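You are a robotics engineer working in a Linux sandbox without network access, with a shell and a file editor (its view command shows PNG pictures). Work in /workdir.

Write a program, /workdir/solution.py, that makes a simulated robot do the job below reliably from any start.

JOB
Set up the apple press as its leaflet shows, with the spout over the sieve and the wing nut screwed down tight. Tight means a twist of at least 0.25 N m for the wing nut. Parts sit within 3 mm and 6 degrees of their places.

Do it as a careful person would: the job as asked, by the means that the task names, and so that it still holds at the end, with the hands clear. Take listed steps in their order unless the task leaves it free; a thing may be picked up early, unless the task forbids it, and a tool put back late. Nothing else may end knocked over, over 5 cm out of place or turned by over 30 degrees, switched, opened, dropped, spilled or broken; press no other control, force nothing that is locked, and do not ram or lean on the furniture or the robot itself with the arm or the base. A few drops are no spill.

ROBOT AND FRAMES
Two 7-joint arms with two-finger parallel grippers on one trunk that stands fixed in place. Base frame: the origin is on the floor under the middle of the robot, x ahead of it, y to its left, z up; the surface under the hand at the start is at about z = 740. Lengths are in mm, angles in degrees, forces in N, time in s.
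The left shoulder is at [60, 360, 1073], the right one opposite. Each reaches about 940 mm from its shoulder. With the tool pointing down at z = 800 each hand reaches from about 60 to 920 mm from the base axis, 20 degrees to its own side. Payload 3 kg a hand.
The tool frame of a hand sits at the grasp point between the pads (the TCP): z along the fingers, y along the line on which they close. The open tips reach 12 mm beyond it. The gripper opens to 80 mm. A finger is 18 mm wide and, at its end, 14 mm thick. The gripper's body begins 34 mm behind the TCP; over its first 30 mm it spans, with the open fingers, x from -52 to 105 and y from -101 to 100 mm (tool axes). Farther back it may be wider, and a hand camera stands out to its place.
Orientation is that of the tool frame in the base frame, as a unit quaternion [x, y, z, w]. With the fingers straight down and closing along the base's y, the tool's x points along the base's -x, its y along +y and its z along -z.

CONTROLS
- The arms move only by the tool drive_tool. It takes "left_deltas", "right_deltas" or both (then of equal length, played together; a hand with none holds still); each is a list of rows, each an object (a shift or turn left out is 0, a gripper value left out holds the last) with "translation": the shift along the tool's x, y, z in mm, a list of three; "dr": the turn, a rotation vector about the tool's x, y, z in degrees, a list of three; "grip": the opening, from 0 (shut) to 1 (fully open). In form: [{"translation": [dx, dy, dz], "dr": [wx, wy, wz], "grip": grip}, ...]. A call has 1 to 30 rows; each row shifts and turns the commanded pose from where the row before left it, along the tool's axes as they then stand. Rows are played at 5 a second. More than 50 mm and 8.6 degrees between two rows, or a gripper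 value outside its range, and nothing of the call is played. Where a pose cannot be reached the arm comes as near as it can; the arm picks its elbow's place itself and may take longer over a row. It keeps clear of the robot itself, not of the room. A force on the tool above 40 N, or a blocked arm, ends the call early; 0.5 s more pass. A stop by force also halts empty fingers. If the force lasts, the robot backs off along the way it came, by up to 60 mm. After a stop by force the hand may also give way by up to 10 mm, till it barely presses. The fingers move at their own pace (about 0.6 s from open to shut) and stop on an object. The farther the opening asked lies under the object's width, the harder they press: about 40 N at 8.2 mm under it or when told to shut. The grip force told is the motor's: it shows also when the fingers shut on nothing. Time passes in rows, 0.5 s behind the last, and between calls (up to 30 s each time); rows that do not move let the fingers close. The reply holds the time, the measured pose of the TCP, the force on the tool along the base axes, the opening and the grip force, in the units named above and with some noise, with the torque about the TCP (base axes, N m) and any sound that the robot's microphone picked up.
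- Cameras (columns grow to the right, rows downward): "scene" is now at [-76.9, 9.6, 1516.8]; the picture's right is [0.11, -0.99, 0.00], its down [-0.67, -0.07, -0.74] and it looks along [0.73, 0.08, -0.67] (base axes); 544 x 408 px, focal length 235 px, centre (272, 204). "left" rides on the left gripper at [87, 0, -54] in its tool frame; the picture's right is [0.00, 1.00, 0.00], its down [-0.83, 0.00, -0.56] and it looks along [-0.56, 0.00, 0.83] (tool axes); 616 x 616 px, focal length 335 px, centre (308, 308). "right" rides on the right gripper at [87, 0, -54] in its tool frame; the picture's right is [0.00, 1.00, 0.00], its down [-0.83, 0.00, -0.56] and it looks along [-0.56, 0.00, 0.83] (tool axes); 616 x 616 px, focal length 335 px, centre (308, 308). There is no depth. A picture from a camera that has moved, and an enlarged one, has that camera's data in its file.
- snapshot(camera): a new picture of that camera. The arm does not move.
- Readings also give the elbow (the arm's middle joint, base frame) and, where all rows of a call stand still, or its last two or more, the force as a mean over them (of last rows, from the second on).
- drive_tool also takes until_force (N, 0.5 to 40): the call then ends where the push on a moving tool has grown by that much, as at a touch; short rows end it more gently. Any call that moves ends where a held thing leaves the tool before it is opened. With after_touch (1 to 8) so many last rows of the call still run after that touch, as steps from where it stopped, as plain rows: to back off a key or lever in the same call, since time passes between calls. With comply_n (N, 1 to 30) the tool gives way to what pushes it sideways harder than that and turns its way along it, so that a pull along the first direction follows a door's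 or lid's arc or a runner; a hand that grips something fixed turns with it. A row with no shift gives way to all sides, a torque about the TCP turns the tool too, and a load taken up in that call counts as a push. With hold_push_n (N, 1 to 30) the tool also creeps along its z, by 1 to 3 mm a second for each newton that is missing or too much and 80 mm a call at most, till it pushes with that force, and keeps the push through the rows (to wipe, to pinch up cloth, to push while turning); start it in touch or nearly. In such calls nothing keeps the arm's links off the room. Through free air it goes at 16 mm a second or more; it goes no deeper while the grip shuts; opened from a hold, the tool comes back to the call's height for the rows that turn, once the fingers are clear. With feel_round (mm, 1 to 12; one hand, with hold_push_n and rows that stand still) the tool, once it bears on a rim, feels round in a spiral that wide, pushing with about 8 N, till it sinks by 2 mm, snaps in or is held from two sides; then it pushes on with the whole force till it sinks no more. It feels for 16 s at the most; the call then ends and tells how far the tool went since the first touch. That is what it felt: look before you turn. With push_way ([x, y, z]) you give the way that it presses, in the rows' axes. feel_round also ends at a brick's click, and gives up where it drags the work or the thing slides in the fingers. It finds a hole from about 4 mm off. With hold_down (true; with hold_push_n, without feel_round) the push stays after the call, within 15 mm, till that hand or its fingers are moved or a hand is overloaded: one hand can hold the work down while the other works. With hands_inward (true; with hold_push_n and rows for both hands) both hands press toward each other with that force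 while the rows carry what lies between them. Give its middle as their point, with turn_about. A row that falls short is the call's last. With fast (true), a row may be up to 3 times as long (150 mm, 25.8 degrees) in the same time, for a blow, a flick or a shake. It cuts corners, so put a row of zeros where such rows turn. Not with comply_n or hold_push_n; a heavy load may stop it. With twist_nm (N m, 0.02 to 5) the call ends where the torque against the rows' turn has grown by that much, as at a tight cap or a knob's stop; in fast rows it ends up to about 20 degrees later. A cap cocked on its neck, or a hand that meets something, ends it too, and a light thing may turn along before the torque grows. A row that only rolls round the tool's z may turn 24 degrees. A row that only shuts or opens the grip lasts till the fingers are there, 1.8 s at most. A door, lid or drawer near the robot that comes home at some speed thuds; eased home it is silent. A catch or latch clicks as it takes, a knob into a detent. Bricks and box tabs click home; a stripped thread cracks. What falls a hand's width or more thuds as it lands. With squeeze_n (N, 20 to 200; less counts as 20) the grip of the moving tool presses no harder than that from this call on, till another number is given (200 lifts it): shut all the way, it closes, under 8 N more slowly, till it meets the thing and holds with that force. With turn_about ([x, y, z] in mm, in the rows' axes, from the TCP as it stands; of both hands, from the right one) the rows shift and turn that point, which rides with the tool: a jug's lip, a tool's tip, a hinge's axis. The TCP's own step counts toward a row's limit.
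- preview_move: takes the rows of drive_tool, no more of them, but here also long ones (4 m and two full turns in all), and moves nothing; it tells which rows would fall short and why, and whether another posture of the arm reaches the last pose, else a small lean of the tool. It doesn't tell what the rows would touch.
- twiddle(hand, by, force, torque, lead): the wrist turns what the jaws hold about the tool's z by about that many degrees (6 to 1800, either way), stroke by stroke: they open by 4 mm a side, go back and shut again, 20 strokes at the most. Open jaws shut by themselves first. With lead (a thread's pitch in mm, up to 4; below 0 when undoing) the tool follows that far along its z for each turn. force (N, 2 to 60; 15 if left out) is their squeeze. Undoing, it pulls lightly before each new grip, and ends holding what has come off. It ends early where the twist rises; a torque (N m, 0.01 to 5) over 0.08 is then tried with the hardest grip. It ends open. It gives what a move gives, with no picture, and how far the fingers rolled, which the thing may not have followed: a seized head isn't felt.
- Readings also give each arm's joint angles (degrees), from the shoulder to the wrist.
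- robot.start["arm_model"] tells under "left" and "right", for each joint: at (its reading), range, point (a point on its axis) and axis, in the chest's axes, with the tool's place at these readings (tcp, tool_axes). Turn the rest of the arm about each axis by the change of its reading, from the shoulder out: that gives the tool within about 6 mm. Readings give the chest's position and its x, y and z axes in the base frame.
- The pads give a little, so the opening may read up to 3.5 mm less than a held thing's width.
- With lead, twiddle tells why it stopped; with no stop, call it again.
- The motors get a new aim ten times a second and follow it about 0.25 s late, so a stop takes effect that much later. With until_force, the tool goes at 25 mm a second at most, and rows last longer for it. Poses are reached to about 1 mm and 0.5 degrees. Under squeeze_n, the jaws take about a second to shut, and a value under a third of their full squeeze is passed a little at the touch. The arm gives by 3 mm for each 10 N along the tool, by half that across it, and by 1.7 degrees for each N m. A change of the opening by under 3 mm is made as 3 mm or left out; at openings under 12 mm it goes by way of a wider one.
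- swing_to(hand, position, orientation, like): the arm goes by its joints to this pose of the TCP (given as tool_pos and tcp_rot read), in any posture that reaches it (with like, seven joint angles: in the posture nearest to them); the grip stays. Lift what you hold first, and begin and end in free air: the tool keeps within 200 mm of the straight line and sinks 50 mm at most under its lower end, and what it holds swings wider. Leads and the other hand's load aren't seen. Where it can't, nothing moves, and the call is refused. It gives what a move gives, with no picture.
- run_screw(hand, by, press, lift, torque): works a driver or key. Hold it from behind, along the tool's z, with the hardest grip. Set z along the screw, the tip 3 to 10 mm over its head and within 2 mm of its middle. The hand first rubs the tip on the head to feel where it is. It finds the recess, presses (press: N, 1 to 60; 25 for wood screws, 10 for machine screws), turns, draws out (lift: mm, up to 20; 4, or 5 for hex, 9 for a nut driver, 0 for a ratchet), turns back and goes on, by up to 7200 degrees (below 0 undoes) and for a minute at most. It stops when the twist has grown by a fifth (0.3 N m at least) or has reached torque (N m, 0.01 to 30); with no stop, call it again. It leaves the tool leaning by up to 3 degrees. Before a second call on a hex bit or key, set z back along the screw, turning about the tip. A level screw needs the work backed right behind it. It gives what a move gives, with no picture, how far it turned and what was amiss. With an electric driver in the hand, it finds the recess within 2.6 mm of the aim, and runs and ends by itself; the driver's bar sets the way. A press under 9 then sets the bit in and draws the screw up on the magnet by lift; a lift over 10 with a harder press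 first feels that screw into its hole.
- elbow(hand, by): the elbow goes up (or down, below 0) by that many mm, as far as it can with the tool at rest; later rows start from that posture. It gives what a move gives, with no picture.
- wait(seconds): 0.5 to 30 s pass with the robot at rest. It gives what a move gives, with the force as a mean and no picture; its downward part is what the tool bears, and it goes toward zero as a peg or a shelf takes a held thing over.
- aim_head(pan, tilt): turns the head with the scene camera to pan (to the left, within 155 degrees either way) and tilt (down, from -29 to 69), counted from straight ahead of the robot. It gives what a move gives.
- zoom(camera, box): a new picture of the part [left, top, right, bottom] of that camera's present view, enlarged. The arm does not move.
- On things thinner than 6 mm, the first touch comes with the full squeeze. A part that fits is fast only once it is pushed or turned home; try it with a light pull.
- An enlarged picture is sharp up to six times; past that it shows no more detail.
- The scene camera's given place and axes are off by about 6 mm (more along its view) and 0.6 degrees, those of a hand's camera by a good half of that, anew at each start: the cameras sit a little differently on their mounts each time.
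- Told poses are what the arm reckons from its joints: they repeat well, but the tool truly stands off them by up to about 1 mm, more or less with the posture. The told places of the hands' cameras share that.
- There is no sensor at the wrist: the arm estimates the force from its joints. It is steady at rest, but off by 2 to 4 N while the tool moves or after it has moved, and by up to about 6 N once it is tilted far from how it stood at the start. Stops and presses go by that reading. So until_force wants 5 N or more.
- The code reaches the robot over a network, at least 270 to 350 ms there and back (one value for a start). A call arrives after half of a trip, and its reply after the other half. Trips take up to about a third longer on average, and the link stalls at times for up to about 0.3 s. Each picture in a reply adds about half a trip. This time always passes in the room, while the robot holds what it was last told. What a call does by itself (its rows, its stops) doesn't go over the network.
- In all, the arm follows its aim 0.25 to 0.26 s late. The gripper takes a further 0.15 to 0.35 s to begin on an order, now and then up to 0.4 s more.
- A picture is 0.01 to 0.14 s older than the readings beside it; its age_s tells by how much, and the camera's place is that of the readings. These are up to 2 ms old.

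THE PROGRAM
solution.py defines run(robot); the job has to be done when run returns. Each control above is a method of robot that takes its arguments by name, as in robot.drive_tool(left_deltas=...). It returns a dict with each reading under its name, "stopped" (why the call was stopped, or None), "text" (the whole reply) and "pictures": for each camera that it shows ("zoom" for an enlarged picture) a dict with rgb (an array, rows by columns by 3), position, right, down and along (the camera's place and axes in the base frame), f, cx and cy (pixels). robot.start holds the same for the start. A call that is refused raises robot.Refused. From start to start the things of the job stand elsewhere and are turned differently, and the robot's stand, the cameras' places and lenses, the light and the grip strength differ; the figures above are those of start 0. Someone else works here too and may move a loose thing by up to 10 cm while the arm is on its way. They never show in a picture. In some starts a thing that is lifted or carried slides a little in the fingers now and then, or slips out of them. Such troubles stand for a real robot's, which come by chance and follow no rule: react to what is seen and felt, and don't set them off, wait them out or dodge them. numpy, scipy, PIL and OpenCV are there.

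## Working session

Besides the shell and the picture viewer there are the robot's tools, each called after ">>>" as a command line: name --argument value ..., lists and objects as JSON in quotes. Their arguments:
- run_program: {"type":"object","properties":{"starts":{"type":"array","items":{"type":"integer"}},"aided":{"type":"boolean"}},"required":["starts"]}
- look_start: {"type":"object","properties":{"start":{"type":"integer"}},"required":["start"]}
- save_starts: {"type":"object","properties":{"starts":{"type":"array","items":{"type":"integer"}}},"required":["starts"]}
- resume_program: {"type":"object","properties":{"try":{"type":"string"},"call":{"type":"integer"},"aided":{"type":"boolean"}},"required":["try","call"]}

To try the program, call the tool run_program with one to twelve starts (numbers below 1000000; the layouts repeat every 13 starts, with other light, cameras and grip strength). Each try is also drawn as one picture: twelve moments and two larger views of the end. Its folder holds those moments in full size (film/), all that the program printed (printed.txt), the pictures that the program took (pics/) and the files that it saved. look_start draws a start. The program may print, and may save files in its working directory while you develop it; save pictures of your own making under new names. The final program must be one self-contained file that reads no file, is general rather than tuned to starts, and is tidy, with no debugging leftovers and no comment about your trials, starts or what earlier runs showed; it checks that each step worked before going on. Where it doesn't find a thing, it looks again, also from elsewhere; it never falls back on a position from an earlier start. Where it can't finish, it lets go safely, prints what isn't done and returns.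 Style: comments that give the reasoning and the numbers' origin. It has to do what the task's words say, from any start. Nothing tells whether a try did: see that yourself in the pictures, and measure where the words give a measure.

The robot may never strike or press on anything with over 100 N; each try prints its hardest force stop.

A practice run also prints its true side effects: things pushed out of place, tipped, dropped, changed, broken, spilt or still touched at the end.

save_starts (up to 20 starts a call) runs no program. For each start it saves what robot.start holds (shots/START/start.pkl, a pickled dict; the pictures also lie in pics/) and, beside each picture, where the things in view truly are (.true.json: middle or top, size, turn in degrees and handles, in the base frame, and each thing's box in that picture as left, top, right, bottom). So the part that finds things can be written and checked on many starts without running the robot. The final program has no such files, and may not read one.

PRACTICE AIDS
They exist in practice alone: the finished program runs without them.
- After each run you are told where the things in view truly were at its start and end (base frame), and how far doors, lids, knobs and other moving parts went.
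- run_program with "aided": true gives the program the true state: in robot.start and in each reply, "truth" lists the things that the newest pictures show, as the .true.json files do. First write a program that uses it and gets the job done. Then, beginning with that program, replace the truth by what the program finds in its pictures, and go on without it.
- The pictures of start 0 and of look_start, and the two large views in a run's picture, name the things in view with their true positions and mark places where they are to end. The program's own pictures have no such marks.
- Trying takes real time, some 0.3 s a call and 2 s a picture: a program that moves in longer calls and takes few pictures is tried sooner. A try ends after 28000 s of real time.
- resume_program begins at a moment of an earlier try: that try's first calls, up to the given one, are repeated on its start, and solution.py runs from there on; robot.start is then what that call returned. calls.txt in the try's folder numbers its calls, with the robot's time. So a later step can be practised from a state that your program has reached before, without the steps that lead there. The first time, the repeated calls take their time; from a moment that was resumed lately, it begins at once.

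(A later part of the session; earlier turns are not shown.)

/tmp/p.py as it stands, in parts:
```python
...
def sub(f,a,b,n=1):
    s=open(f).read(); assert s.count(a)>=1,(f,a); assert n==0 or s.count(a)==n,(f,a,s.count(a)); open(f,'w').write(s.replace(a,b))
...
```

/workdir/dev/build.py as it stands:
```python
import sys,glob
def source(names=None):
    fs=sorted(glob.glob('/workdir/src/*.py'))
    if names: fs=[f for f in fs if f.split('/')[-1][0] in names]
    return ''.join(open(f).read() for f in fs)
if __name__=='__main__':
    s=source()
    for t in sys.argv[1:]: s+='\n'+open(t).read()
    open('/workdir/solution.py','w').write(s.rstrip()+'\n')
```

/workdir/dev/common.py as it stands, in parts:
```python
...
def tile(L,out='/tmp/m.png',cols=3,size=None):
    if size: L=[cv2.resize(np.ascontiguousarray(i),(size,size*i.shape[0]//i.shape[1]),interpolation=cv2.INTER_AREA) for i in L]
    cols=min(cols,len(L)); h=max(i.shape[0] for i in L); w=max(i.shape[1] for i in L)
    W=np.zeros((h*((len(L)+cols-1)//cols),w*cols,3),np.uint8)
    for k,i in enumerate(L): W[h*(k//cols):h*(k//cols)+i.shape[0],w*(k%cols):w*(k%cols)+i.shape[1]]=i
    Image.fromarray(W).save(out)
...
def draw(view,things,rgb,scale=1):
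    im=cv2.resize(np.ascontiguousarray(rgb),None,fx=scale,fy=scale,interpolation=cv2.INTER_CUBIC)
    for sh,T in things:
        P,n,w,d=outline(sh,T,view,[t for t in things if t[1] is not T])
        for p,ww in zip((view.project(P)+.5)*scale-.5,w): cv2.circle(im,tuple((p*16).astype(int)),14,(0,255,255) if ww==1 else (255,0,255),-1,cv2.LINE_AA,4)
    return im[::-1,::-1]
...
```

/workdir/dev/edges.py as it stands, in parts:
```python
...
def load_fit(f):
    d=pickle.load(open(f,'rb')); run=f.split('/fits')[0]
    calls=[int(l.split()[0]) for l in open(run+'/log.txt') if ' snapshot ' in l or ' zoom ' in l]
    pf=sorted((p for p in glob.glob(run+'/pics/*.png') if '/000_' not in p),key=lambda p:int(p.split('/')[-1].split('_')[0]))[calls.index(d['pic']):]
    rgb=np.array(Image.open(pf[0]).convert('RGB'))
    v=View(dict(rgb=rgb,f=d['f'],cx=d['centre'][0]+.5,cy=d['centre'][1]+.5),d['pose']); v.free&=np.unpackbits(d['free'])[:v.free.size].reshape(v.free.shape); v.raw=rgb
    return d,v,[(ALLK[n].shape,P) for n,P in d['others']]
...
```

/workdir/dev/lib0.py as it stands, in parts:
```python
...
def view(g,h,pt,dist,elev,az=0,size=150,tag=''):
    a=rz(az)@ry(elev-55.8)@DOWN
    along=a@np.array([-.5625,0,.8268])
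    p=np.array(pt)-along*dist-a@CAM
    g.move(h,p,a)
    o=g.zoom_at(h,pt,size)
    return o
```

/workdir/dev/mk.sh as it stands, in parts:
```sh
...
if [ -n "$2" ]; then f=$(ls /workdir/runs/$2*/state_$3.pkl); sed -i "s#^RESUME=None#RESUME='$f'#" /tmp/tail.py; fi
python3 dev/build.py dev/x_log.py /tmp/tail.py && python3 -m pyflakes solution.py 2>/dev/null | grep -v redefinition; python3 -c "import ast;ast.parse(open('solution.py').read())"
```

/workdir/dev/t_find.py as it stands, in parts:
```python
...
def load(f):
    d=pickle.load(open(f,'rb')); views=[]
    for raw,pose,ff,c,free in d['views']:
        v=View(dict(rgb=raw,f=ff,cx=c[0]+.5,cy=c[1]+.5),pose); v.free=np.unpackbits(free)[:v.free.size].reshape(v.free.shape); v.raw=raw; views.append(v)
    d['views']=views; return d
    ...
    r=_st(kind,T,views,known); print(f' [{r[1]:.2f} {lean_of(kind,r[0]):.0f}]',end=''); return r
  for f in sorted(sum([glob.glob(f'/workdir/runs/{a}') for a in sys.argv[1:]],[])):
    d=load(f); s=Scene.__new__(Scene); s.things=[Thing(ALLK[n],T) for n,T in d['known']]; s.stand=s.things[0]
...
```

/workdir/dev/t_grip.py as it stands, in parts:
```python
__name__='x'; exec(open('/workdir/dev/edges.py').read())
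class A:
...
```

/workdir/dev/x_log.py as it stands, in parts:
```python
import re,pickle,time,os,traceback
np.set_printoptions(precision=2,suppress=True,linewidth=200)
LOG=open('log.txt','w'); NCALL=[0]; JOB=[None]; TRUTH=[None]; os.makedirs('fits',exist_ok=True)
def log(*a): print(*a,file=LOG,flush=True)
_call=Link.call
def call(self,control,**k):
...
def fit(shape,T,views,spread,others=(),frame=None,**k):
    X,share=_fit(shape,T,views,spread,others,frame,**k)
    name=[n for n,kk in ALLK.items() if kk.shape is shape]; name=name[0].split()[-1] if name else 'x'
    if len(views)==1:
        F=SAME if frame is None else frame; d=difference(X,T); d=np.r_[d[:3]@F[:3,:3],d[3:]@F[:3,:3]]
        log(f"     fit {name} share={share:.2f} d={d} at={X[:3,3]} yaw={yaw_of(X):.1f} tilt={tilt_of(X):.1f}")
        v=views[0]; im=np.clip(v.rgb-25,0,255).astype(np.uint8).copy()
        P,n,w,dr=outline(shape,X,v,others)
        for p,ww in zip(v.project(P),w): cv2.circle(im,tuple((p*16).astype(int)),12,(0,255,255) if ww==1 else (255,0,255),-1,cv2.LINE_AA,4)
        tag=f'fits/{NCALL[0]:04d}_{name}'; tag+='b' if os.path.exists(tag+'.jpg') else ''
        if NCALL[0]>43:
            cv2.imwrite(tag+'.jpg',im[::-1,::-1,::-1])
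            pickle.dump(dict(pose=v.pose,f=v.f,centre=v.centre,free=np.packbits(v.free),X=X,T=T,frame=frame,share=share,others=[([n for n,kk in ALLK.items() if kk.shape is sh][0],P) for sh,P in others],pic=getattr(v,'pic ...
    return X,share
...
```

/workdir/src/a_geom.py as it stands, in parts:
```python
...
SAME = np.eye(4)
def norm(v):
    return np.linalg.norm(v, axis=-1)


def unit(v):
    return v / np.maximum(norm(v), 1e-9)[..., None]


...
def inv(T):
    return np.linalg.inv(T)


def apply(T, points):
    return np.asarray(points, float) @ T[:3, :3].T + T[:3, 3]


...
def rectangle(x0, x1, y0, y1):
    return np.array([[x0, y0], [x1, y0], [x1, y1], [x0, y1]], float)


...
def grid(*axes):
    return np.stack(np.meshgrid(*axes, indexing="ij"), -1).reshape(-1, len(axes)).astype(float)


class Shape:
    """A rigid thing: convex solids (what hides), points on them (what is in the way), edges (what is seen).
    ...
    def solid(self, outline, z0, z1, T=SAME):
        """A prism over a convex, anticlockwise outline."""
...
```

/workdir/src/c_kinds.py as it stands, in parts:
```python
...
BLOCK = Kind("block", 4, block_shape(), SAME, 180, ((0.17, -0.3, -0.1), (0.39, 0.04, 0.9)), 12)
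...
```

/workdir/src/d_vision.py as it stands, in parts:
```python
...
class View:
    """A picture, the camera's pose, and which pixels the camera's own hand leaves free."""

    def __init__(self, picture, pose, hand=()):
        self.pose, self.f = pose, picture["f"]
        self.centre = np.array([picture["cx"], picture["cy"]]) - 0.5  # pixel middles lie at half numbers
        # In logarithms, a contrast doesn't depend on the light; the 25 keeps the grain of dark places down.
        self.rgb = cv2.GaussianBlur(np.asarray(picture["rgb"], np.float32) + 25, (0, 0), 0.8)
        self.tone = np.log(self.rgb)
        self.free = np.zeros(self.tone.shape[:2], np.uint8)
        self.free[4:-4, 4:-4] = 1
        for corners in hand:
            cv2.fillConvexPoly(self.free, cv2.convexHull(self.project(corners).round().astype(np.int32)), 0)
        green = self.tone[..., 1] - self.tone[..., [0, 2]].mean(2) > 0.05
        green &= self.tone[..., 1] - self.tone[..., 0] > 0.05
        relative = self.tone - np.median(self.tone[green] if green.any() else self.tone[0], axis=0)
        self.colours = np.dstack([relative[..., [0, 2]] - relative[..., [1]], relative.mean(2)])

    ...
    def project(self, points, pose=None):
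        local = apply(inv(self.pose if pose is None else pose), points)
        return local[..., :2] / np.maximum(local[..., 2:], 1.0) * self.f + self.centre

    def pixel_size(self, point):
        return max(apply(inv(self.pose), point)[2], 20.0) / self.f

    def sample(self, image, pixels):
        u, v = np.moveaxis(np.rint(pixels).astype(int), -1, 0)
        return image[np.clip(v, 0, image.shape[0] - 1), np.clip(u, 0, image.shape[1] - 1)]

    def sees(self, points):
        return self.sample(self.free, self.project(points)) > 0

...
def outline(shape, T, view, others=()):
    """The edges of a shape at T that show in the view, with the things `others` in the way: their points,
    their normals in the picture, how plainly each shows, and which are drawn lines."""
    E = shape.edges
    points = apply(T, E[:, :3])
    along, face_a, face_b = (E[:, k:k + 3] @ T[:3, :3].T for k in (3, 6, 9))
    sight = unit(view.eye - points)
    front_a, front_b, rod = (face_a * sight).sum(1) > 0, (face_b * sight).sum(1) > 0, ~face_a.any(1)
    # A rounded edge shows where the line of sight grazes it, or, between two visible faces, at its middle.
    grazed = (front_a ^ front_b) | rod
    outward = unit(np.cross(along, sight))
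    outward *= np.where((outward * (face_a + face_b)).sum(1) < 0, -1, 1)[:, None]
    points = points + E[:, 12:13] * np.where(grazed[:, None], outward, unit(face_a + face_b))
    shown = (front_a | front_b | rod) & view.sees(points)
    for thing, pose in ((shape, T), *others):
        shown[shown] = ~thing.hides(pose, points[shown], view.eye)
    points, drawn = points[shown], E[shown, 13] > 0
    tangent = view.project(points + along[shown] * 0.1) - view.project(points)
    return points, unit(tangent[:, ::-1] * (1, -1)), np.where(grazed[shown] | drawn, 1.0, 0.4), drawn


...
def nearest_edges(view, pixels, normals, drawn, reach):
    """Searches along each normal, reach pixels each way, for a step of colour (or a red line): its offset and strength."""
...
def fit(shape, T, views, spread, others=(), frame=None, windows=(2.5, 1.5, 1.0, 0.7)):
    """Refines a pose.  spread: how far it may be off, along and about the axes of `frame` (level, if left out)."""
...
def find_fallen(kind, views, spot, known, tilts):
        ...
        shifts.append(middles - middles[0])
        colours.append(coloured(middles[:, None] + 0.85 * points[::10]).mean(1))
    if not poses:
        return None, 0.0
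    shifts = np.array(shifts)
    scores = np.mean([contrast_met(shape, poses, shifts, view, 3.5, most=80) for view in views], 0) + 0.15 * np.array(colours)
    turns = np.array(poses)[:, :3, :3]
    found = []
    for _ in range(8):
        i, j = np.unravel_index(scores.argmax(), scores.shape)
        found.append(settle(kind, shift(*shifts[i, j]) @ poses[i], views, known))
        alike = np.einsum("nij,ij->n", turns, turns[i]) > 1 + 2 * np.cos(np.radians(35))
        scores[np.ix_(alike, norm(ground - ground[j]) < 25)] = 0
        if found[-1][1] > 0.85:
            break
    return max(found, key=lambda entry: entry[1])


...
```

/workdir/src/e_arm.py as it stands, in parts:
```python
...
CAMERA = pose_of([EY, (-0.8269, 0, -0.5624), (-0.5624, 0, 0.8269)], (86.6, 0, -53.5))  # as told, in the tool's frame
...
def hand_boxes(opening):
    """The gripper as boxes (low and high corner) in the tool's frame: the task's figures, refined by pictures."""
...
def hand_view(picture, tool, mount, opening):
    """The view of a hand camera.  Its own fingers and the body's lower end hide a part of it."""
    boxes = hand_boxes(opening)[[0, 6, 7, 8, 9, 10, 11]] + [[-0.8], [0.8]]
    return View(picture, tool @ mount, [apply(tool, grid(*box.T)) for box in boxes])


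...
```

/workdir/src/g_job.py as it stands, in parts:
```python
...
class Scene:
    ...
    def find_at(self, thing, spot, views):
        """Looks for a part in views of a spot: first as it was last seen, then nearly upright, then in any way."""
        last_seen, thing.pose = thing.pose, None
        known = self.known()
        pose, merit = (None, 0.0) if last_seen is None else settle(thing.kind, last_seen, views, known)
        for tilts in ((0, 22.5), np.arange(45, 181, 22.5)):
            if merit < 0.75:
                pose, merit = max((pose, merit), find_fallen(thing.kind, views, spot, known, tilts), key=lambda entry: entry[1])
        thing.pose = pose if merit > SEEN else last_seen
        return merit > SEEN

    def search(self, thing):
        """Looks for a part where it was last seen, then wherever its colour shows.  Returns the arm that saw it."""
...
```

```bash
cd /workdir && sed -i 's/^  for f in sorted/  import common; common.settle=settle; common.find_fallen=find_fallen\n  for f in sorted/' dev/t_find.py && cd dev && (OMP_NUM_THREADS=1 timeout 500 python3 t_find.py '022_start0/find_[12]*.pkl' > /tmp/a.txt & OMP_NUM_THREADS=1 timeout 500 python3 t_find.py '022_start3/find_*.pkl' '022_start0/find_71.pkl' > /tmp/b.txt; wait); cat /tmp/a.txt /tmp/b.txt | cut -c1-220
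```

```text
 [0.75 0]022_start0/find_158.pkl drip pan True True (array([655.85, 290.85, 751.31]), 0.0, -0.0) [657. 291. 751.] 1.9s
 [0.75 0] [0.32 10] [0.34 8] [0.28 4] [0.31 8] [0.38 8] [0.28 4] [0.00 5]   fallen drip pan 0 (array([655.86, 290.85, 751.3 ]), 0) 0.75 14s
 [0.61 180] [0.34 170] [0.00 161] [0.37 167] [0.00 167] [0.00 173] [0.31 171] [0.00 163]   fallen drip pan 45.0 (array([655.76, 291.02, 750.31]), 180) 0.61 15s
022_start0/find_158.pkl drip pan False True (array([655.86, 290.85, 751.3 ]), 0.0, -0.0) [657. 291. 751.] 29.2s
 [0.08 82] [0.40 1] [0.19 11] [0.24 8] [0.23 9] [0.20 10] [0.24 10] [0.21 12] [0.18 8]   fallen drip pan 0 (array([512.05, 694.14, 753.51]), 1) 0.4 13s
 [0.73 179] [0.51 172] [0.53 172] [0.43 172] [0.48 172] [0.52 173] [0.54 174] [0.00 163]   fallen drip pan 45.0 (array([511.92, 694.12, 752.09]), 179) 0.73 13s
022_start0/find_181.pkl drip pan True True (array([511.92, 694.12, 752.09]), 179.1, 151.7) [511. 695. 751.] 27.3s
 [0.40 1] [0.19 11] [0.24 8] [0.23 9] [0.20 10] [0.24 10] [0.21 12] [0.18 8]   fallen drip pan 0 (array([512.05, 694.14, 753.51]), 1) 0.4 11s
 [0.73 179] [0.51 172] [0.53 172] [0.43 172] [0.48 172] [0.52 173] [0.54 174] [0.00 163]   fallen drip pan 45.0 (array([511.92, 694.12, 752.09]), 179) 0.73 11s
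022_start0/find_181.pkl drip pan False True (array([511.92, 694.12, 752.09]), 179.1, 151.7) [511. 695. 751.] 22.6s
 [0.00 57] [0.74 1] [0.00 16] [0.31 12] [0.39 8] [0.33 8] [0.40 9] [0.33 9] [0.00 9]   fallen drip pan 0 (array([558.43, 196.63, 750.91]), 1) 0.74 11s
 [0.00 176] [0.00 166] [0.00 166] [0.00 172] [0.00 162] [0.38 169] [0.00 167] [0.00 174]   fallen drip pan 45.0 (array([558.17, 196.33, 759.19]), 169) 0.38 12s
022_start0/find_203.pkl drip pan True True (array([558.43, 196.63, 750.91]), 0.6, -115.9) [558. 196. 751.] 24.3s
 [0.74 1] [0.00 16] [0.31 12] [0.39 8] [0.33 8] [0.40 9] [0.33 9] [0.00 9]   fallen drip pan 0 (array([558.43, 196.63, 750.91]), 1) 0.74 12s
 [0.00 176] [0.00 166] [0.00 166] [0.00 172] [0.00 162] [0.38 169] [0.00 167] [0.00 174]   fallen drip pan 45.0 (array([558.17, 196.33, 759.19]), 169) 0.38 16s
022_start0/find_203.pkl drip pan False True (array([558.43, 196.63, 750.91]), 0.6, -115.9) [558. 196. 751.] 28.7s
 [0.73 0] [0.36 9] [0.32 8] [0.35 9] [0.00 13] [0.31 6] [0.00 15] [0.00 7]   fallen drip pan 0 (array([745.91, 255.47, 751.01]), 0) 0.73 15s
 [0.00 177] [0.41 171] [0.00 168] [0.00 156] [0.00 168] [0.00 164] [0.46 172] [0.34 169]   fallen drip pan 45.0 (array([746.18, 255.31, 757.13]), 172) 0.46 15s
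022_start0/find_71.pkl drip pan False True (array([745.91, 255.47, 751.01]), 0.1, -11.3) [747. 256. 751.] 30.1s
 [0.73 0] [0.73 0] [0.28 9] [0.31 12] [0.33 8] [0.32 8] [0.28 12] [0.33 9] [0.32 7]   fallen drip pan 0 (array([603.97, 118.95, 831.24]), 0) 0.73 15s
 [0.77 180] [0.61 177] [0.38 164] [0.35 163] [0.41 165] [0.39 165] [0.28 161] [0.77 180]   fallen drip pan 45.0 (array([604.02, 118.99, 830.28]), 180) 0.77 14s
022_start3/find_102.pkl drip pan True True (array([604.02, 118.99, 830.28]), 179.6, -0.1) [606. 119. 831.] 30.7s
 [0.73 0] [0.28 9] [0.31 12] [0.33 8] [0.32 8] [0.28 12] [0.33 9] [0.32 7]   fallen drip pan 0 (array([603.97, 118.95, 831.24]), 0) 0.73 13s
 [0.77 180] [0.61 177] [0.38 164] [0.35 163] [0.41 165] [0.39 165] [0.28 161] [0.77 180]   fallen drip pan 45.0 (array([604.02, 118.99, 830.28]), 180) 0.77 12s
022_start3/find_102.pkl drip pan False True (array([604.02, 118.99, 830.28]), 179.6, -0.1) [606. 119. 831.] 24.9s
 [0.04 16] [0.00 13] [0.00 13] [0.93 0]   fallen block 0 (array([ 800.95, -428.17,  750.09]), 0) 0.93 3s
022_start3/find_246.pkl block True True (array([ 800.95, -428.17,  750.09]), 0.2, 11.2) [ 801. -428.  750.] 3.0s
 [0.00 13] [0.00 13] [0.93 0]   fallen block 0 (array([ 800.95, -428.17,  750.09]), 0) 0.93 2s
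022_start3/find_246.pkl block False True (array([ 800.95, -428.17,  750.09]), 0.2, 11.2) [ 801. -428.  750.] 2.5s
 [0.86 1]022_start3/find_272.pkl block True True (array([569.75, 121.81, 956.81]), 0.8, -86.7) [571. 122. 957.] 0.7s
 [0.86 1]   fallen block 0 (array([569.75, 121.81, 956.82]), 1) 0.86 2s
022_start3/find_272.pkl block False True (array([569.75, 121.81, 956.82]), 0.8, 93.3) [571. 122. 957.] 1.8s
 [0.84 2]022_start3/find_324.pkl block True True (array([617.1 , 110.56, 956.78]), 1.8, -89.1) [618. 111. 957.] 0.7s
 [0.86 0]   fallen block 0 (array([616.86, 110.54, 956.96]), 0) 0.86 2s
022_start3/find_324.pkl block False True (array([616.86, 110.54, 956.96]), 0.2, 90.9) [618. 111. 957.] 1.8s
```

```bash
cd /workdir && python3 - <<'EOF'
import sys; sys.path.insert(0,'/workdir/dev')
from p import *
sub('src/d_vision.py','''    for _ in range(8):
        i, j = np.unravel''','''    for enough in (0.85, 0.8, 0.7, 0.65, 0.6, 0.6, 0.6, 0.6):
        i, j = np.unravel''')
sub('src/d_vision.py','if found[-1][1] > 0.85:','if max(merit for _, merit in found) > enough:')
sub('src/g_job.py','''        for tilts in ((0, 22.5), np.arange(45, 181, 22.5)):
            if merit < 0.75:
''','''        # A right pose is borne out by 0.7 or more, a wrong one seldom by 0.55.  The pan's outline fits upside down, too.
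        for tilts, enough in (((0, 22.5), 0.8), (np.arange(45, 181, 22.5), 0.6)):
            if merit < enough:
''')
EOF
cat dev/t_grip.py; sed -n 1,40p dev/edges.py; ls runs/022_start3/fits | grep -i '030[0-9]\|031[0-4]'
```

```text
__name__='x'; exec(open('/workdir/dev/edges.py').read())
class A:
    holding=True; offset=np.zeros(3)
class J(Job):
    def __init__(s): pass
    def shoot(s,arm): return Shot(None,s.tool,0)
    def view_of(s,arm,shot): return s.view
    def near(s,*a): return s.others
rng=np.random.default_rng(0); R={}; FIRST={}
fs=[f for f in sorted(glob.glob('/workdir/runs/02[2-9]*/fits/*_*.pkl')) if 'truth' not in f and not f.endswith('b.pkl')]
ref=None
for f in fs:
    d=pickle.load(open(f,'rb')); name=f.split('_')[-1][:-4]
    if d['frame'] is None: ref=None; continue
    if len(sys.argv)>1 and name not in sys.argv[1:]: continue
    d,v,o=load_fit(f); kind=KINDS[name]; j=J(); j.tool,j.view,j.others=d['frame'],v,o
    first=ref is None
    if first:
        a=A(); a.held=Thing(kind); a.grip=inv(d['frame'])@d['T']; ok=j.measure_grip(a,True); ref=a.grip; m=kind.shape.middle
        FIRST.setdefault(name,[]).append(f"{norm(apply(d['frame']@ref,m)-apply(d['T'],m)):.1f}{'' if ok else '!'}")
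    if first: continue
    out=[]
    for slide in (np.zeros(6),np.r_[rng.uniform(-7,7),0,rng.uniform(-5,5),0,rng.uniform(-10,10),0]):
        a=A(); a.held=Thing(kind); a.grip=nudged(SAME,slide)@ref; ok=j.measure_grip(a)
        m=kind.shape.middle; out.append((ok,norm(apply(a.grip,m)-apply(ref,m)),norm(rotvec_of(a.grip@inv(ref)))))
    R.setdefault(name,[]).append((f[18:].split('/')[0][5:]+':'+f.split('/')[-1][:4],*out))
for n,L in R.items():
    for k,t in((1,'still'),(2,'slid ')):
        e=np.array([l[k][1:] for l in L]); print(n,t,len(L),'median',np.median(e,0).round(1),'p90',np.percentile(e,90,0).round(1),*[f"{l[0]}{'' if l[k][0] else '!'}({l[k][1]:.0f},{l[k][2]:.0f})" for l in L if not l[k][0] or l[k][1]>2 or l[k][2]>4])
for n in FIRST: print(n,*FIRST[n])
# per edge group: how often it is found, and its offsets along its two face normals.  edges.py kind
import sys; sys.path.insert(0,'/workdir/dev')
import build
_src=build.source()
build.source=lambda names=None:_src.replace("        self.edges = np.vstack([self.edges, rows])\n","        self.edges = np.vstack([self.edges, rows]); GROUP.update({r.tobytes():(id(self),len(GROUP)) for r in rows})\n").replace("EX, EY, EZ = np.eye(3)","EX, EY, EZ = np.eye(3); GROUP={}")
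exec(open('/workdir/dev/common.py').read())
ALLK={k.name:k for k in (STAND,)+PARTS}
def load_fit(f):
    d=pickle.load(open(f,'rb')); run=f.split('/fits')[0]
    calls=[int(l.split()[0]) for l in open(run+'/log.txt') if ' snapshot ' in l or ' zoom ' in l]
    pf=sorted((p for p in glob.glob(run+'/pics/*.png') if '/000_' not in p),key=lambda p:int(p.split('/')[-1].split('_')[0]))[calls.index(d['pic']):]
    rgb=np.array(Image.open(pf[0]).convert('RGB'))
    v=View(dict(rgb=rgb,f=d['f'],cx=d['centre'][0]+.5,cy=d['centre'][1]+.5),d['pose']); v.free&=np.unpackbits(d['free'])[:v.free.size].reshape(v.free.shape); v.raw=rgb
    return d,v,[(ALLK[n].shape,P) for n,P in d['others']]
def samples(name):
    kind=KINDS[name]; out=[]
    for f in sorted(glob.glob(f'/workdir/runs/02*/fits/*_{name}.pkl')):
        d=pickle.load(open(f,'rb'))
        if d['share']>0.45 and abs((d['X']@inv(kind.rest))[2,3]-740)<1.2 and lean_of(kind,d['X'])<2 and d['pic']:
            d,v,o=load_fit(f); X=d['X']@inv(kind.rest); out.append(([v],flat_pose(X[0,3],X[1,3],740,yaw_of(X))@kind.rest,o))
    out=out[::1+len(out)//60]
    CAL=pickle.load(open('/workdir/dev/cal.pkl','rb'))
    for f in SURVEYS[::2]:
        truth,log,start=pickle.load(open(f,'rb')); tp=true_poses(truth)
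        views=[hand_view(e['pic'],shift(*CAL[f,e['side']][2])@told_tool(e['pic']),CAL[f,e['side']][0],80) for e in log if e['tag'] in('survey','stand')]
        T=[T for n,T in tp if n==name][0]; o=[(KINDS[n].shape,P) for n,P in tp if P is not T and norm(P[:2,3]-T[:2,3])<250]
        out.append((best_views(kind,T,views,o)[:4],T,o))
    return out
if __name__=='__main__':
    name=sys.argv[1]; kind=KINDS[name]; sh=kind.shape; S=samples(name); E0=sh.edges.copy()
    gid=np.array([GROUP[r.tobytes()][1] for r in E0]); gs=sorted(set(gid)); R={g:[] for g in gs}; shares=[]
    for views,T,o in S:
        sh.edges=E0; T,share=fit(sh,T,views,(2,2,.05,.01,.01,2 if kind.period else .01),o); shares.append(share)
        for v in views:
            for g in gs:
                sh.edges=E0[gid==g]; P,n,w,dr=outline(sh,T,v,o)
                if not len(P): continue
                E=sh.edges[cKDTree(apply(T,sh.edges[:,:3])).query(P)[1]]
                size=v.pixel_size(P.mean(0)); px=v.project(P); off,st=nearest_edges(v,px,n,dr,np.full(len(P),max(2,2.0/size)))
                J=np.stack([((v.project(P+E[:,k:k+3]@T[:3,:3].T*.1)-px)*n).sum(1)*10*size for k in(6,9)],1)
0300_block.jpg
0300_block.pkl
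0300_truth.pkl
0304_block.jpg
0304_block.pkl
0304_blockb.jpg
0304_blockb.pkl
0304_truth.pkl
0307_block.jpg
0307_block.pkl
0307_blockb.jpg
0307_blockb.pkl
0307_truth.pkl
0309_block.jpg
0309_block.pkl
0309_blockb.jpg
0309_blockb.pkl
0309_truth.pkl
0314_block.jpg
0314_block.pkl
0314_truth.pkl
```

```bash
cd /workdir && cat > /tmp/t2.py <<'EOF'
__name__='x'; exec(open('/workdir/dev/edges.py').read())
L=[]
for n in ('0300','0304','0307','0309','0314'):
    d,v,o=load_fit(f'/workdir/runs/022_start3/fits/{n}_block.pkl')
    im=draw(v,[(BLOCK.shape,d['X'])],v.raw); c=(615-v.project(apply(d['X'],BLOCK.shape.middle))).astype(int)
    print(n,d['share'],c)
    x0,y0=np.clip(c-140,0,616-280)
    L+= [np.ascontiguousarray(v.raw[::-1,::-1][y0:y0+280,x0:x0+280]),np.ascontiguousarray(im[y0:y0+280,x0:x0+280])]
tile(L[0::2]+L[1::2],cols=5,size=380)
EOF
python3 /tmp/t2.py; python3 dev/lg.py 022_start3 297 315 2
```

```text
0300 0.9778761061946902 [306 325]
0304 0.9550561797752808 [304 156]
0307 0.17938931297709923 [304 159]
0309 0.9659090909090908 [304 191]
0314 0.9070796460176991 [305 371]
# 022_start3
 297 fit block share=0.99 d=[ 0.28 -0.78 0.71 0.01 0. 0.23] at=[571.01 118.49 947.9 ] yaw=90.5 tilt=0.0
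 verdict block True [0.8 0.3 0.7] 0.2 0.0
297 == take block right g28 cost=0.5 from [673.18 -85.78 739.99] yaw -113 to [617.8 119.71 947.11] yaw -90 cpu=134
 298 t=781 l n=15 p=[450.4,399.7,1110.2] F=[-0.3,0.2,0.0] o=29.4
 err [ 0.4 -0.3 0.2 0.1 0. -0.1]
 299 t=785 r n=15 p=[659.6,-116.5,847.3] F=[0.8,-1.5,0.1] o=29.4
 err [-0.8 -0.5 0.5 -0. -0.2 0.2]
 300 fit block share=0.98 d=[-0.01 -0.08 -0.01 -0. 0. 0.34] at=[673.17 -85.87 739.99] yaw=-112.6 tilt=0.0
 301 t=790 r n=3 u p=[660.9,-116.1,760.8] F=[0.9,-1.0,1.3] o=29.4
 err [ 0.3 0. -0. -0.1 0.3 -0.2]
 302 t=791 r n=1 u p=[660.9,-115.8,756.6] F=[0.3,-0.2,1.1] o=29.4
 err [ 0.3 0.3 -0.2 -0. -0.2 -0.2]
 303 t=792 r n=1 p=[660.7,-115.7,756.4] F=[0.3,-0.5,1.3] o=19.2
 304 fit block share=0.96 d=[-0.41 0.04 0.25 -0.01 -0.01 0.07] at=[673.34 -85.63 739.88] yaw=-112.6 tilt=0.1
 304 fit block share=0.96 d=[-0.41 0.04 0.25 -0.01 -0.01 0.07] at=[673.34 -85.63 739.88] yaw=-112.6 tilt=0.1
 305 t=795 r n=1 {'until_force': 14.0} p=[660.7,-115.7,786.4] F=[0.7,-1.0,-0.2] o=19.2
 err [ 0. 0. 0. 0. -0. 0.]
305 == put [617.8 119.71 947.11] -89.6
 306 t=798 r n=14 p=[618.3,86.6,1052.4] F=[1.0,-0.6,0.9] o=19.2
 err [ 0.3 -0.3 0.7 0.2 -0.2 0. ]
 307 fit block share=0.18 d=[ 1.26 0.04 0.27 0.1 1.83 -0.28] at=[ 617.95 118.07 1034.79] yaw=-89.3 tilt=1.7
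 307 fit block share=0.95 d=[ 2.39 0.1 -2.5 -0.05 2.92 -0.11] at=[ 617.92 122.71 1020.01] yaw=-89.5 tilt=17.8
 308 t=804 r n=6 u p=[618.3,75.0,974.2] F=[1.6,-1.4,0.0] o=19.2
 err [ 0.2 -0.4 -0.1 -0.1 0.2 -0.2]
 309 fit block share=0.97 d=[ 0.73 0.01 -0.42 0.01 0.06 -0.01] at=[617.81 118.57 954.42] yaw=-89.7 tilt=0.3
 309 fit block share=0.98 d=[ 2.34 0.01 -2.02 0.08 -0.4 -0.6 ] at=[617.89 103.88 946.63] yaw=-89.3 tilt=11.7
 310 t=806 r n=2 p=[617.8,76.6,974.0] F=[1.3,-1.9,0.3] o=19.2
 err [-0.4 0.4 -0.3 -0.2 0.1 -0.2]
 311 t=807 r n=1 u p=[618.0,75.8,964.0] F=[2.0,-1.1,0.7] o=19.2
 err [-0.2 -0.4 0.2 0.2 -0.1 0.2]
 312 t=809 r n=2 p=[618.0,75.8,964.2] F=[2.0,-1.1,0.8] o=29.4
 313 t=813 r n=2 u p=[617.9,75.8,1052.1] F=[1.4,-1.2,1.1] o=29.4
 err [-0.1 0. -0.1 -0.1 -0.1 -0. ]
 314 fit block share=0.91 d=[ 0.02 -7.17 -0.32 -0.83 -0.81 0.52] at=[617.82 112.55 946.79] yaw=-89.1 tilt=1.2
314 !! verdict block False [ 7. -0.2 -0.3] 0.5 1.2
314 TROUBLE advance a block does not seem to be in its place
314 == recover
314 == search block
 315 t=818 r n=16 p=[449.4,-399.0,1110.5] F=[0.4,-0.7,-0.1] o=29.4
 err [-0.6 1. 0.5 0. 0.3 -0.1]
```

View /tmp/m.png

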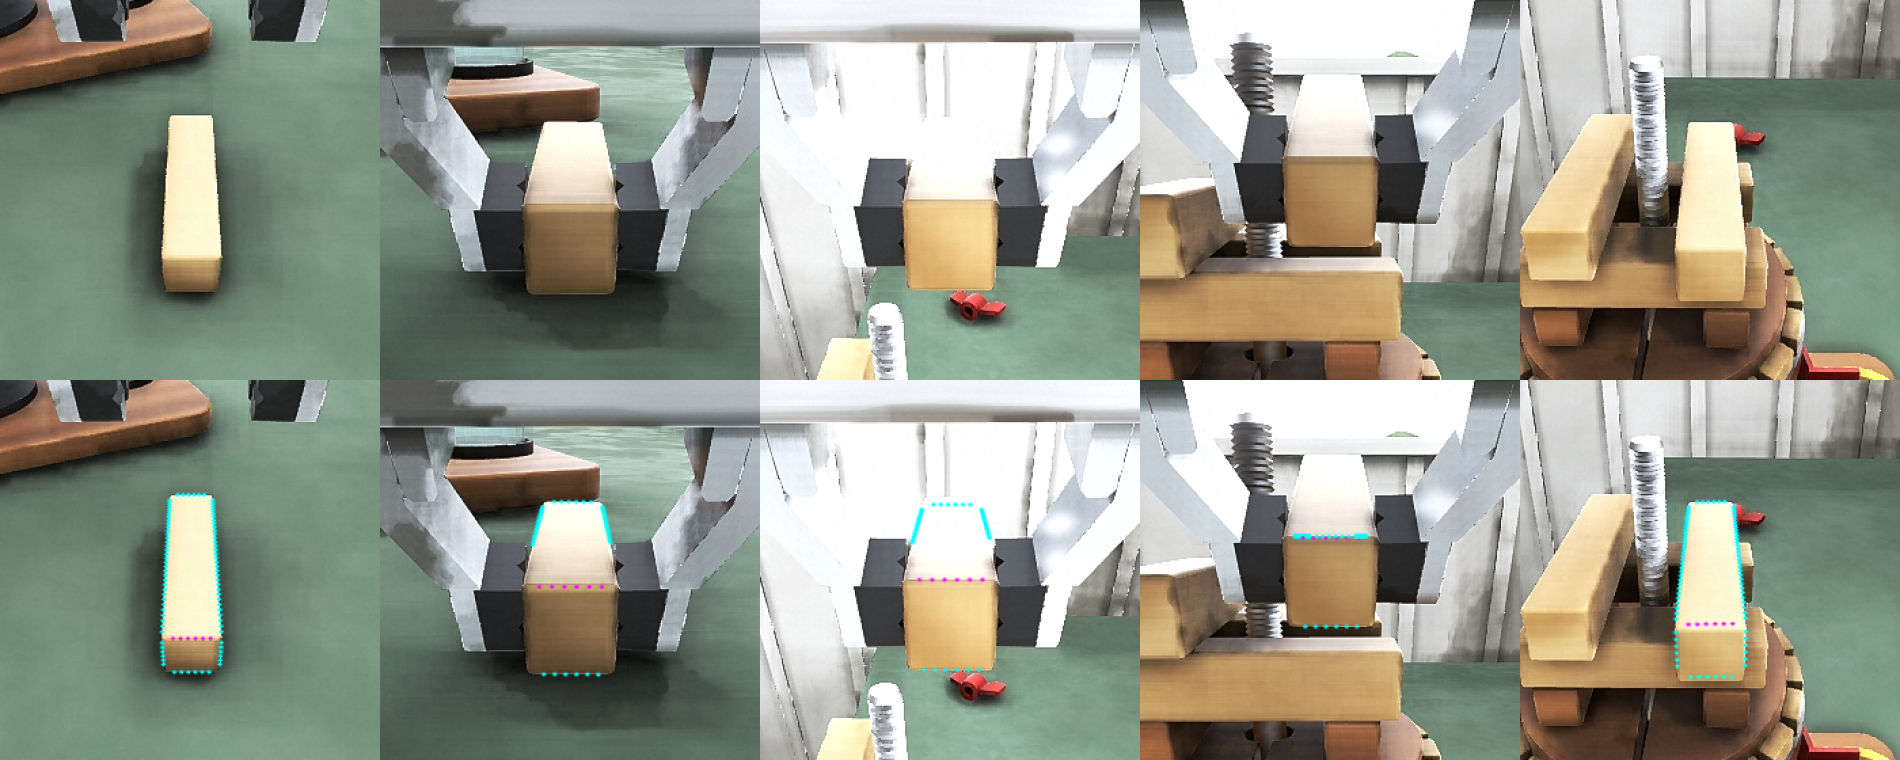

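```bash
cd /workdir && cat > /tmp/t2.py <<'EOF'
__name__='x'; exec(open('/workdir/dev/edges.py').read())
d0,_,_=load_fit(f'/workdir/runs/022_start3/fits/0304_block.pkl'); grip=inv(d0['frame'])@d0['T']
d,v,o=load_fit(f'/workdir/runs/022_start3/fits/0307_block.pkl'); tool=d['frame']; shape=BLOCK.shape
pose,share=fit(shape,tool@grip,[v],(0.12, 0.1, 0.12, 0.1, 0.3, 0.1),o,tool); print(share)
P,n,w,dr=outline(shape,pose,v,o); px=v.project(P); size=v.pixel_size(P.mean(0))
off,st=nearest_edges(v,px,n,dr,np.full(len(P),max(2,.7/size)))
print(size); print(np.c_[px,w,off*size,st,v.sample(v.rgb,px)].round(2))
EOF
python3 /tmp/t2.py
```

```text
0.5555555555555556
0.38016040510456456
[[331.75 506.58   1.     0.4    0.02 270.3  270.3  270.43]
 [332.05 505.43   1.     0.41   0.01 276.47 276.35 275.8 ]
 [332.36 504.25   1.     0.26   0.   278.84 278.97 278.2 ]
 [332.67 503.05   1.     0.36   0.   279.35 279.93 279.76]
 [333.   501.81   1.    -0.68   0.   279.44 279.96 279.91]
 [333.33 500.54   1.    -0.59   0.   279.63 279.82 279.7 ]
 [333.67 499.23   1.    -0.39   0.   279.57 279.69 279.4 ]
 [334.02 497.89   1.    -0.36   0.   279.71 279.88 279.46]
 [334.38 496.52   1.    -0.33   0.   279.9  279.98 279.81]
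 [334.74 495.1    1.    -0.32   0.   279.55 279.98 279.98]
 [335.12 493.64   1.     0.02   0.   279.58 279.86 279.81]
 [335.51 492.15   1.    -0.06   0.   279.6  279.73 279.61]
 [335.92 490.61   1.    -0.11   0.   279.28 279.44 279.44]
 [336.33 489.02   1.    -0.16   0.   279.11 279.14 279.39]
 [336.75 487.39   1.    -0.02   0.   279.98 279.97 279.98]
 [337.19 485.7    1.     0.61   0.   279.99 279.98 279.99]
 [337.64 483.97   1.     0.75   0.   279.99 279.99 279.99]
 [338.11 482.18   1.    -0.03   0.   279.98 279.98 279.99]
 [338.59 480.33   1.     0.17   0.01 277.56 277.55 277.33]
 [339.09 478.42   1.     0.09   0.04 257.44 256.95 255.45]
 [333.82 447.46   0.4    0.77   0.25 246.85 216.02 163.61]
 [324.59 447.44   0.4    0.78   0.22 256.   228.06 175.36]
 [315.36 447.42   0.4    0.77   0.23 258.27 229.38 178.43]
 [306.13 447.41   0.4    0.77   0.21 259.18 231.51 180.71]
 [296.9  447.39   0.4    0.77   0.21 257.59 230.6  181.11]
 [287.67 447.37   0.4    0.77   0.2  258.33 231.56 181.8 ]
 [330.62 382.53   1.     0.05   0.29 208.59 194.63 149.03]
 [322.56 382.52   1.     0.05   0.3  205.14 191.97 146.17]
 [314.49 382.51   1.     0.03   0.29 212.28 192.19 144.78]
 [306.44 382.5    1.    -0.08   0.18 234.64 163.16 138.12]
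 [298.38 382.48   1.     0.33   0.21 177.86 177.06 141.99]
 [290.32 382.47   1.     0.32   0.2  184.37 176.49 142.5 ]
 [281.55 480.04   1.     0.2    0.01 277.41 277.99 278.06]
 [281.97 481.89   1.     0.22   0.01 275.93 277.21 276.4 ]
 [282.37 483.68   1.     0.19   0.   277.7  278.73 278.02]
 [282.75 485.42   1.     0.11   0.   278.92 279.66 279.53]
 [283.13 487.11   1.     0.21   0.   278.3  278.93 278.6 ]
 [283.5  488.75   1.    -0.2    0.   278.58 279.25 278.85]
 [283.85 490.34   1.    -0.3    0.   278.28 278.59 278.36]
 [284.2  491.88   1.    -0.34   0.   278.26 278.61 278.79]
 [284.53 493.38   1.    -0.73   0.   279.11 278.99 279.64]
 [284.86 494.84   1.    -0.68   0.   279.65 279.77 279.96]
 [285.17 496.26   1.     0.47   0.   279.79 279.88 279.95]
 [285.48 497.64   1.     0.35   0.   279.77 279.77 279.83]
 [285.78 498.98   1.     0.34   0.   279.74 279.74 279.74]
 [286.07 500.29   1.     0.37   0.   279.4  279.63 279.5 ]
 [286.36 501.56   1.     0.38   0.   278.99 278.89 279.04]
 [286.63 502.8    1.     0.43   0.   279.55 278.95 279.31]
 [286.9  504.01   1.    -0.65   0.   279.73 279.14 279.34]
 [287.17 505.19   1.    -0.46   0.   279.51 279.21 279.34]
 [287.42 506.34   1.     0.42   0.   279.46 279.3  279.55]
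 [295.95 510.11   1.     0.19   0.   279.74 279.76 279.43]
 [301.4  510.13   1.     0.52   0.   279.88 279.95 279.73]
 [306.85 510.14   1.    -0.1    0.   279.84 279.97 279.43]
 [312.31 510.15   1.    -0.11   0.04 273.62 273.59 273.51]
 [317.76 510.16   1.    -0.09   0.01 279.74 279.63 279.74]
 [323.22 510.18   1.    -0.36   0.   279.71 279.53 279.54]]
```

```bash
cd /workdir && cp -r src /tmp/src_bak1 && python3 - <<'EOF'
import sys; sys.path.insert(0,'/workdir/dev')
from p import *
f='src/d_vision.py'
sub(f,'''    """A picture, the camera's pose, and which pixels the camera's own hand leaves free."""

    def __init__(self, picture, pose, hand=()):
''','''    """A picture, the camera's pose, and the camera's own hand: boxes in the frame in which the camera is at `mount`."""

    def __init__(self, picture, pose, boxes=(), mount=SAME):
''')
sub(f,'''        self.free = np.zeros(self.tone.shape[:2], np.uint8)
        self.free[4:-4, 4:-4] = 1
        for corners in hand:
            cv2.fillConvexPoly(self.free, cv2.convexHull(self.project(corners).round().astype(np.int32)), 0)
''','''        self.inside = np.pad(np.ones(np.array(self.tone.shape[:2]) - 8, np.uint8), 4)
        self.hand, self.free = Shape(), self.inside.copy()  # free: the pixels that show no hand
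        for box in boxes:
            self.hand.solid(rectangle(*box.T[0], *box.T[1]), *box.T[2], inv(mount))
            cv2.fillConvexPoly(self.free, cv2.convexHull(self.project(grid(*box.T), mount).round().astype(np.int32)), 0)
''')
sub(f,'''    shown = (front_a | front_b | rod) & view.sees(points)
    for thing, pose in ((shape, T), *others):
''','''    shown = (front_a | front_b | rod) & (view.sample(view.inside, view.project(points)) > 0)
    for thing, pose in ((view.hand, view.pose), (shape, T), *others):
''')
sub(f,'''    return points, unit(tangent[:, ::-1] * (1, -1)), np.where(grazed[shown] | drawn, 1.0, 0.4), drawn
''','''    foreshortening = norm(np.cross(along[shown], sight[shown]))
    return points, unit(tangent[:, ::-1] * (1, -1)), np.where(grazed[shown] | drawn, 1.0, 0.4) * foreshortening, drawn
''')
sub('src/e_arm.py','''    boxes = hand_boxes(opening)[[0, 6, 7, 8, 9, 10, 11]] + [[-0.8], [0.8]]
    return View(picture, tool @ mount, [apply(tool, grid(*box.T)) for box in boxes])
''','''    return View(picture, tool @ mount, hand_boxes(opening)[[0, 6, 7, 8, 9, 10, 11]] + [[-1.2], [1.2]], mount)
''')
# offline loader: rebuild the hand from the logged opening
sub('dev/edges.py',"""    v=View(dict(rgb=rgb,f=d['f'],cx=d['centre'][0]+.5,cy=d['centre'][1]+.5),d['pose']); v.free&=np.unpackbits(d['free'])[:v.free.size].reshape(v.free.shape); v.raw=rgb
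""","""    import re
    op=[float(re.search(r' o=([-\\d.]+)',l)[1]) for l in open(run+'/log.txt') if re.match(r' *\\d+ t=',l) and int(l.split()[0])<d['pic']][-1]
    mount=CAMERA if d['frame'] is None else inv(d['frame'])@d['pose']
    v=hand_view(dict(rgb=rgb,f=d['f'],cx=d['centre'][0]+.5,cy=d['centre'][1]+.5),d['pose']@inv(mount),mount,op); v.raw=rgb
""")
sub('dev/common.py',"(0,255,255) if ww==1 else","(0,255,255) if ww>0.41 else")
sub('dev/x_log.py',"(0,255,255) if ww==1 else","(0,255,255) if ww>0.41 else")
sub('dev/t_find.py',"v.raw=raw;","v.raw=raw; v.inside=v.free;")
EOF
cd dev; (OMP_NUM_THREADS=1 python3 t_grip.py block nut plate pan > /tmp/a.txt & OMP_NUM_THREADS=1 python3 t_grip.py bag board cage beaker sieve > /tmp/b.txt; wait); cat /tmp/a.txt /tmp/b.txt | cut -c1-330
```

```text
pan still 11 median [0.3 0.2] p90 [0.8 0.5]
pan slid  11 median [1.5 0.5] p90 [13.7  8.3] 0:0168!(14,8) 0:0190(25,17) 3:0086(6,0)
block still 30 median [0.1 0.1] p90 [0.2 0.2]
block slid  30 median [1.6 1.3] p90 [6.9 6.8] 0:0342(4,3) 0:0357(2,1) 0:0374(11,14) 0:0376(11,13) 0:0409(7,9) 0:0411(3,4) 10:0217(1,4) 10:0243(4,3) 10:0278(2,0) 3:0208(1,5) 3:0224(2,1) 3:0226(4,4) 3:0255(4,3) 3:0257!(7,1) 3:0307!(7,7) 3:0309(2,0)
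plate still 6 median [0.1 0.3] p90 [0.2 0.5]
plate slid  6 median [0.4 0.5] p90 [0.4 1.1]
nut still 11 median [0.1 0.1] p90 [0.2 0.2]
nut slid  11 median [1.4 0.6] p90 [3.8 1.4] 0:0463(4,1) 0:0475(2,1) 0:0479(2,1) 3:0381(2,1) 3:0385(4,2)
pan 1.5 0.6 1.0 1.4 0.5 0.4 0.5 1.1
block 0.4 0.2 0.6 0.3 0.1 0.3 0.1 0.2 0.1 0.1 0.5 0.2 0.3 0.0 0.3
plate 0.2 0.5 0.3
nut 0.2 0.3 0.9
beaker still 6 median [0.1 0. ] p90 [0.1 0.1]
beaker slid  6 median [0.8 0.2] p90 [1.6 1. ] 3:0055(2,2)
sieve still 6 median [0.1 0.2] p90 [0.1 0.2]
sieve slid  6 median [0.7 0.6] p90 [1.  0.7]
cage still 7 median [0.1 0.1] p90 [0.2 0.2]
cage slid  7 median [0.6 0.4] p90 [0.8 0.5]
bag still 14 median [0.1 0.1] p90 [0.1 0.1] 10:0148(2,1)
bag slid  14 median [0.9 0.6] p90 [2.5 3.5] 10:0148(2,2) 3:0143(3,0) 3:0156(3,5)
board still 14 median [0.1 0.1] p90 [0.2 0.3]
board slid  14 median [0.7 0.5] p90 [1.1 1.8] 3:0173(3,3)
beaker 0.6 0.4 0.6
sieve 0.4 0.7 0.4
cage 2.1 2.0 1.5 2.5
bag 0.1 0.2 0.3 0.4 0.2 0.4 0.2 0.3
board 0.1 0.5 0.7 0.2 0.6 0.9 0.3
```

```bash
cd /workdir && python3 dev/lg.py 022_start3 386 396 3; grep -n -A3 -i 'fell short\|could not\|short' runs/022_start3/calls.txt | head -20; cat dev/slides.py | head -30
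```

```text
# 022_start3
 386 t=980 l n=2 p=[568.6,99.3,1040.0] F=[-1.6,-0.2,1.1] M=[-0.41,-0.19,-0.24] o=27.0 g=31.9 q7=11.8
 err [ 0.2 0.3 -0.3 0.1 -0.1 -0.1]
 387 t=982 l n=1 u p=[569.8,99.9,1024.4] F=[1.5,1.8,2.3] M=[-0.27,-0.2,-0.05] o=27.0 g=31.7 q7=12.4 STOP1 the force on the tool 
 388 t=984 l n=2 p=[568.8,99.0,1024.4] F=[-0.9,-0.5,2.7] M=[-0.34,-0.27,-0.08] o=37.0 g=0.0 q7=12.4
 389 t=986 l n=2 u p=[579.6,62.5,1028.1] F=[-1.0,-0.3,2.5] M=[-0.31,-0.25,-0.24] o=37.0 g=0.1 q7=2.2
 err [-4. 11. -1. -0.3 -0. 0.1]
 390 fit nut share=0.85 d=[ 1.28 0.67 -0.51 0.36 0.32 1.12] at=[595.01 120.06 996.48] yaw=31.4 tilt=0.5
 verdict wing nut True [-1.4 -0.5 -0.5] -148.9 0.5
390 == screw
 391 t=988 l n=16 p=[578.0,63.3,1103.0] F=[-1.3,-0.1,2.5] M=[-0.33,-0.05,-0.25] o=37.0 g=0.1 q7=-9.3
 err [ 128. -336.7 -7. 80.3 26.3 -1.9]
391 TROUBLE screw the left hand fell short
391 == recover
391 == screw
 392 t=993 l n=14 p=[449.1,400.6,1110.0] F=[-0.3,0.3,0.6] M=[-0.18,0.09,-0.03] o=37.0 g=0.0 q7=-38.2
 err [-0.9 0.6 0. 0. 0.1 -0.3]
 393 t=995 elbow l n=0 {'hand': 'left','by': 70.92376582101156} p=[449.8,400.1,1110.3] F=[-0.1,-0.4,0.0] M=[-0.06,0.08,-0.15] o=37.0 g=0.0 q7=-15.3
 394 t=999 r n=17 p=[595.3,118.9,1059.0] F=[1.4,-0.1,0.3] M=[0.04,-0.01,0.13] o=42.9 g=0.0 q7=18.5
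 err [ 0.5 -0.7 0. -0.2 0.2 -0.3]
 395 t=1001 r n=8 p=[595.5,118.8,1058.1] F=[0.7,-0.2,0.0] M=[0.02,-0.09,-0.02] o=42.9 g=0.1 q7=-153.2
 396 fit nut share=0.92 d=[ 0.08 -0.15 -1.41 -0. 0. 0.71] at=[594.88 119.41 995.57] yaw=-148.5 tilt=0.0
# true centre of the held thing in the tool's frame, at each in-hand picture
__name__='x'; exec(open('/workdir/dev/edges.py').read())
for run in sorted(glob.glob(f'/workdir/runs/{sys.argv[1]}*')):
    last=None; s=''
    for f in sorted(glob.glob(run+'/fits/*_*.pkl')):
        if 'truth' in f or f.endswith('b.pkl'): continue
        d=pickle.load(open(f,'rb'))
        if d['frame'] is None: 
            last=None; continue
        name=f.split('_')[-1][:-4]; kind=KINDS[name]; n=f.split('/')[-1][:4]; m=apply(d['T'],kind.shape.middle)
        tr=[t for t in pickle.load(open(f"{run}/fits/{n}_truth.pkl",'rb')) if NAMES.get(t['name'])==name]
        if not tr: continue
        t=min(tr,key=lambda t:norm(t['centre']-m)); c=apply(inv(d['frame']),t['centre'])
        if last is None: last=c,t['tilt']
        elif norm(c-last[0])>2 or abs(t['tilt']-last[1])>2: s+=f" {n}{name}{(c-last[0]).round(1)}t{t['tilt']}"
    print(run[14:],s)
```

```bash
cd /workdir && sed -n '384,394p' runs/022_start3/calls.txt | cut -c1-700; python3 - <<'EOF'
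import pickle
for n in (368,390,391):
    st=pickle.load(open(f'/workdir/runs/022_start3/state_{n}.pkl','rb')); r=st['readings']
    print(n,r['left_joint angles'],r['left_elbow'],r['left_tool_pos'],r['left_tcp_rot']); print(r['text'][:1200] if n>368 else '')
print(st['start']['arm_model']['left']['range'])
EOF
```

```text
384 978.2 s drive_tool
385 978.5 s snapshot
386 980.0 s drive_tool
387 981.9 s drive_tool
388 983.6 s drive_tool
389 985.9 s drive_tool
390 986.2 s snapshot
391 988.4 s drive_tool
392 992.8 s drive_tool
393 994.7 s elbow
394 999.0 s drive_tool
368 [-151.5, 33.6, 150.2, 140.9, -16.8, 70.2, 8.9] [-22.2, 450.9, 1376.1] [450.5, 399.8, 1110.1] [0.0, 1.0, -0.001, -0.004]

390 [-123.8, -78.4, 135.9, 27.7, -25.9, 141.8, 2.2] [285.9, 124.9, 1078.3] [579.6, 62.5, 1028.1] [0.013, 0.741, 0.637, -0.211]
taken
391 [-121.8, -76.9, 122.8, 25.8, -23.7, 143.1, -9.3] [287.0, 125.9, 1100.9] [578.0, 63.3, 1103.0] [0.015, 0.74, 0.639, -0.209]
clock: 988.4
left_tool_pos: [578.0, 63.3, 1103.0]
left_tcp_rot: [0.015, 0.74, 0.639, -0.209]
left_wrist_force: [-1.3, -0.1, 2.5]
left_ft_torque: [-0.33, -0.05, -0.25]
left_opening: 37.0
left_grasp_force: 0.1
left_joint angles: [-121.8, -76.9, 122.8, 25.8, -23.7, 143.1, -9.3]
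left_elbow: [287.0, 125.9, 1100.9]
left hand out of reach, approached as far as the arm can: row 3 (row 3: the arm is stretched; short by 37.0 mm and 0.0 degrees)
right_tool_pos: [449.6, -399.9, 1108.3]
right_tcp_rot: [-0.003, 1.0, 0.002, -0.001]
right_wrist_force: [1.0, -0.1, 0.2]
right_ft_torque: [-0.07, -0.08, -0.07]
right_opening: 40.0
right_grasp_force: 0.0
right_joint angles: [-5.5, -29.1, -0.4, 142.1, 0.0, 67.2, -6.2]
right_elbow: [-21.1, -352.9, 1389.0]
left joints allow a turn about the tool's z of: [200.0, -130.0]
chest position: [-0.0, -0.1, 1073.0]
chest axes: [[1.0, 0.0, 0.0], [0.0, 1.0, 0.0], [0.0, 0.0, 1.0]]
head pan, tilt: [7.4, 43.3]
[[-164.0, 164.0], [-99.0, 99.0], [-164.0, 164.0], [6.0, 174.0], [-164.0, 164.0], [-33.0, 179.0], [-209.0, 119.0]]
```

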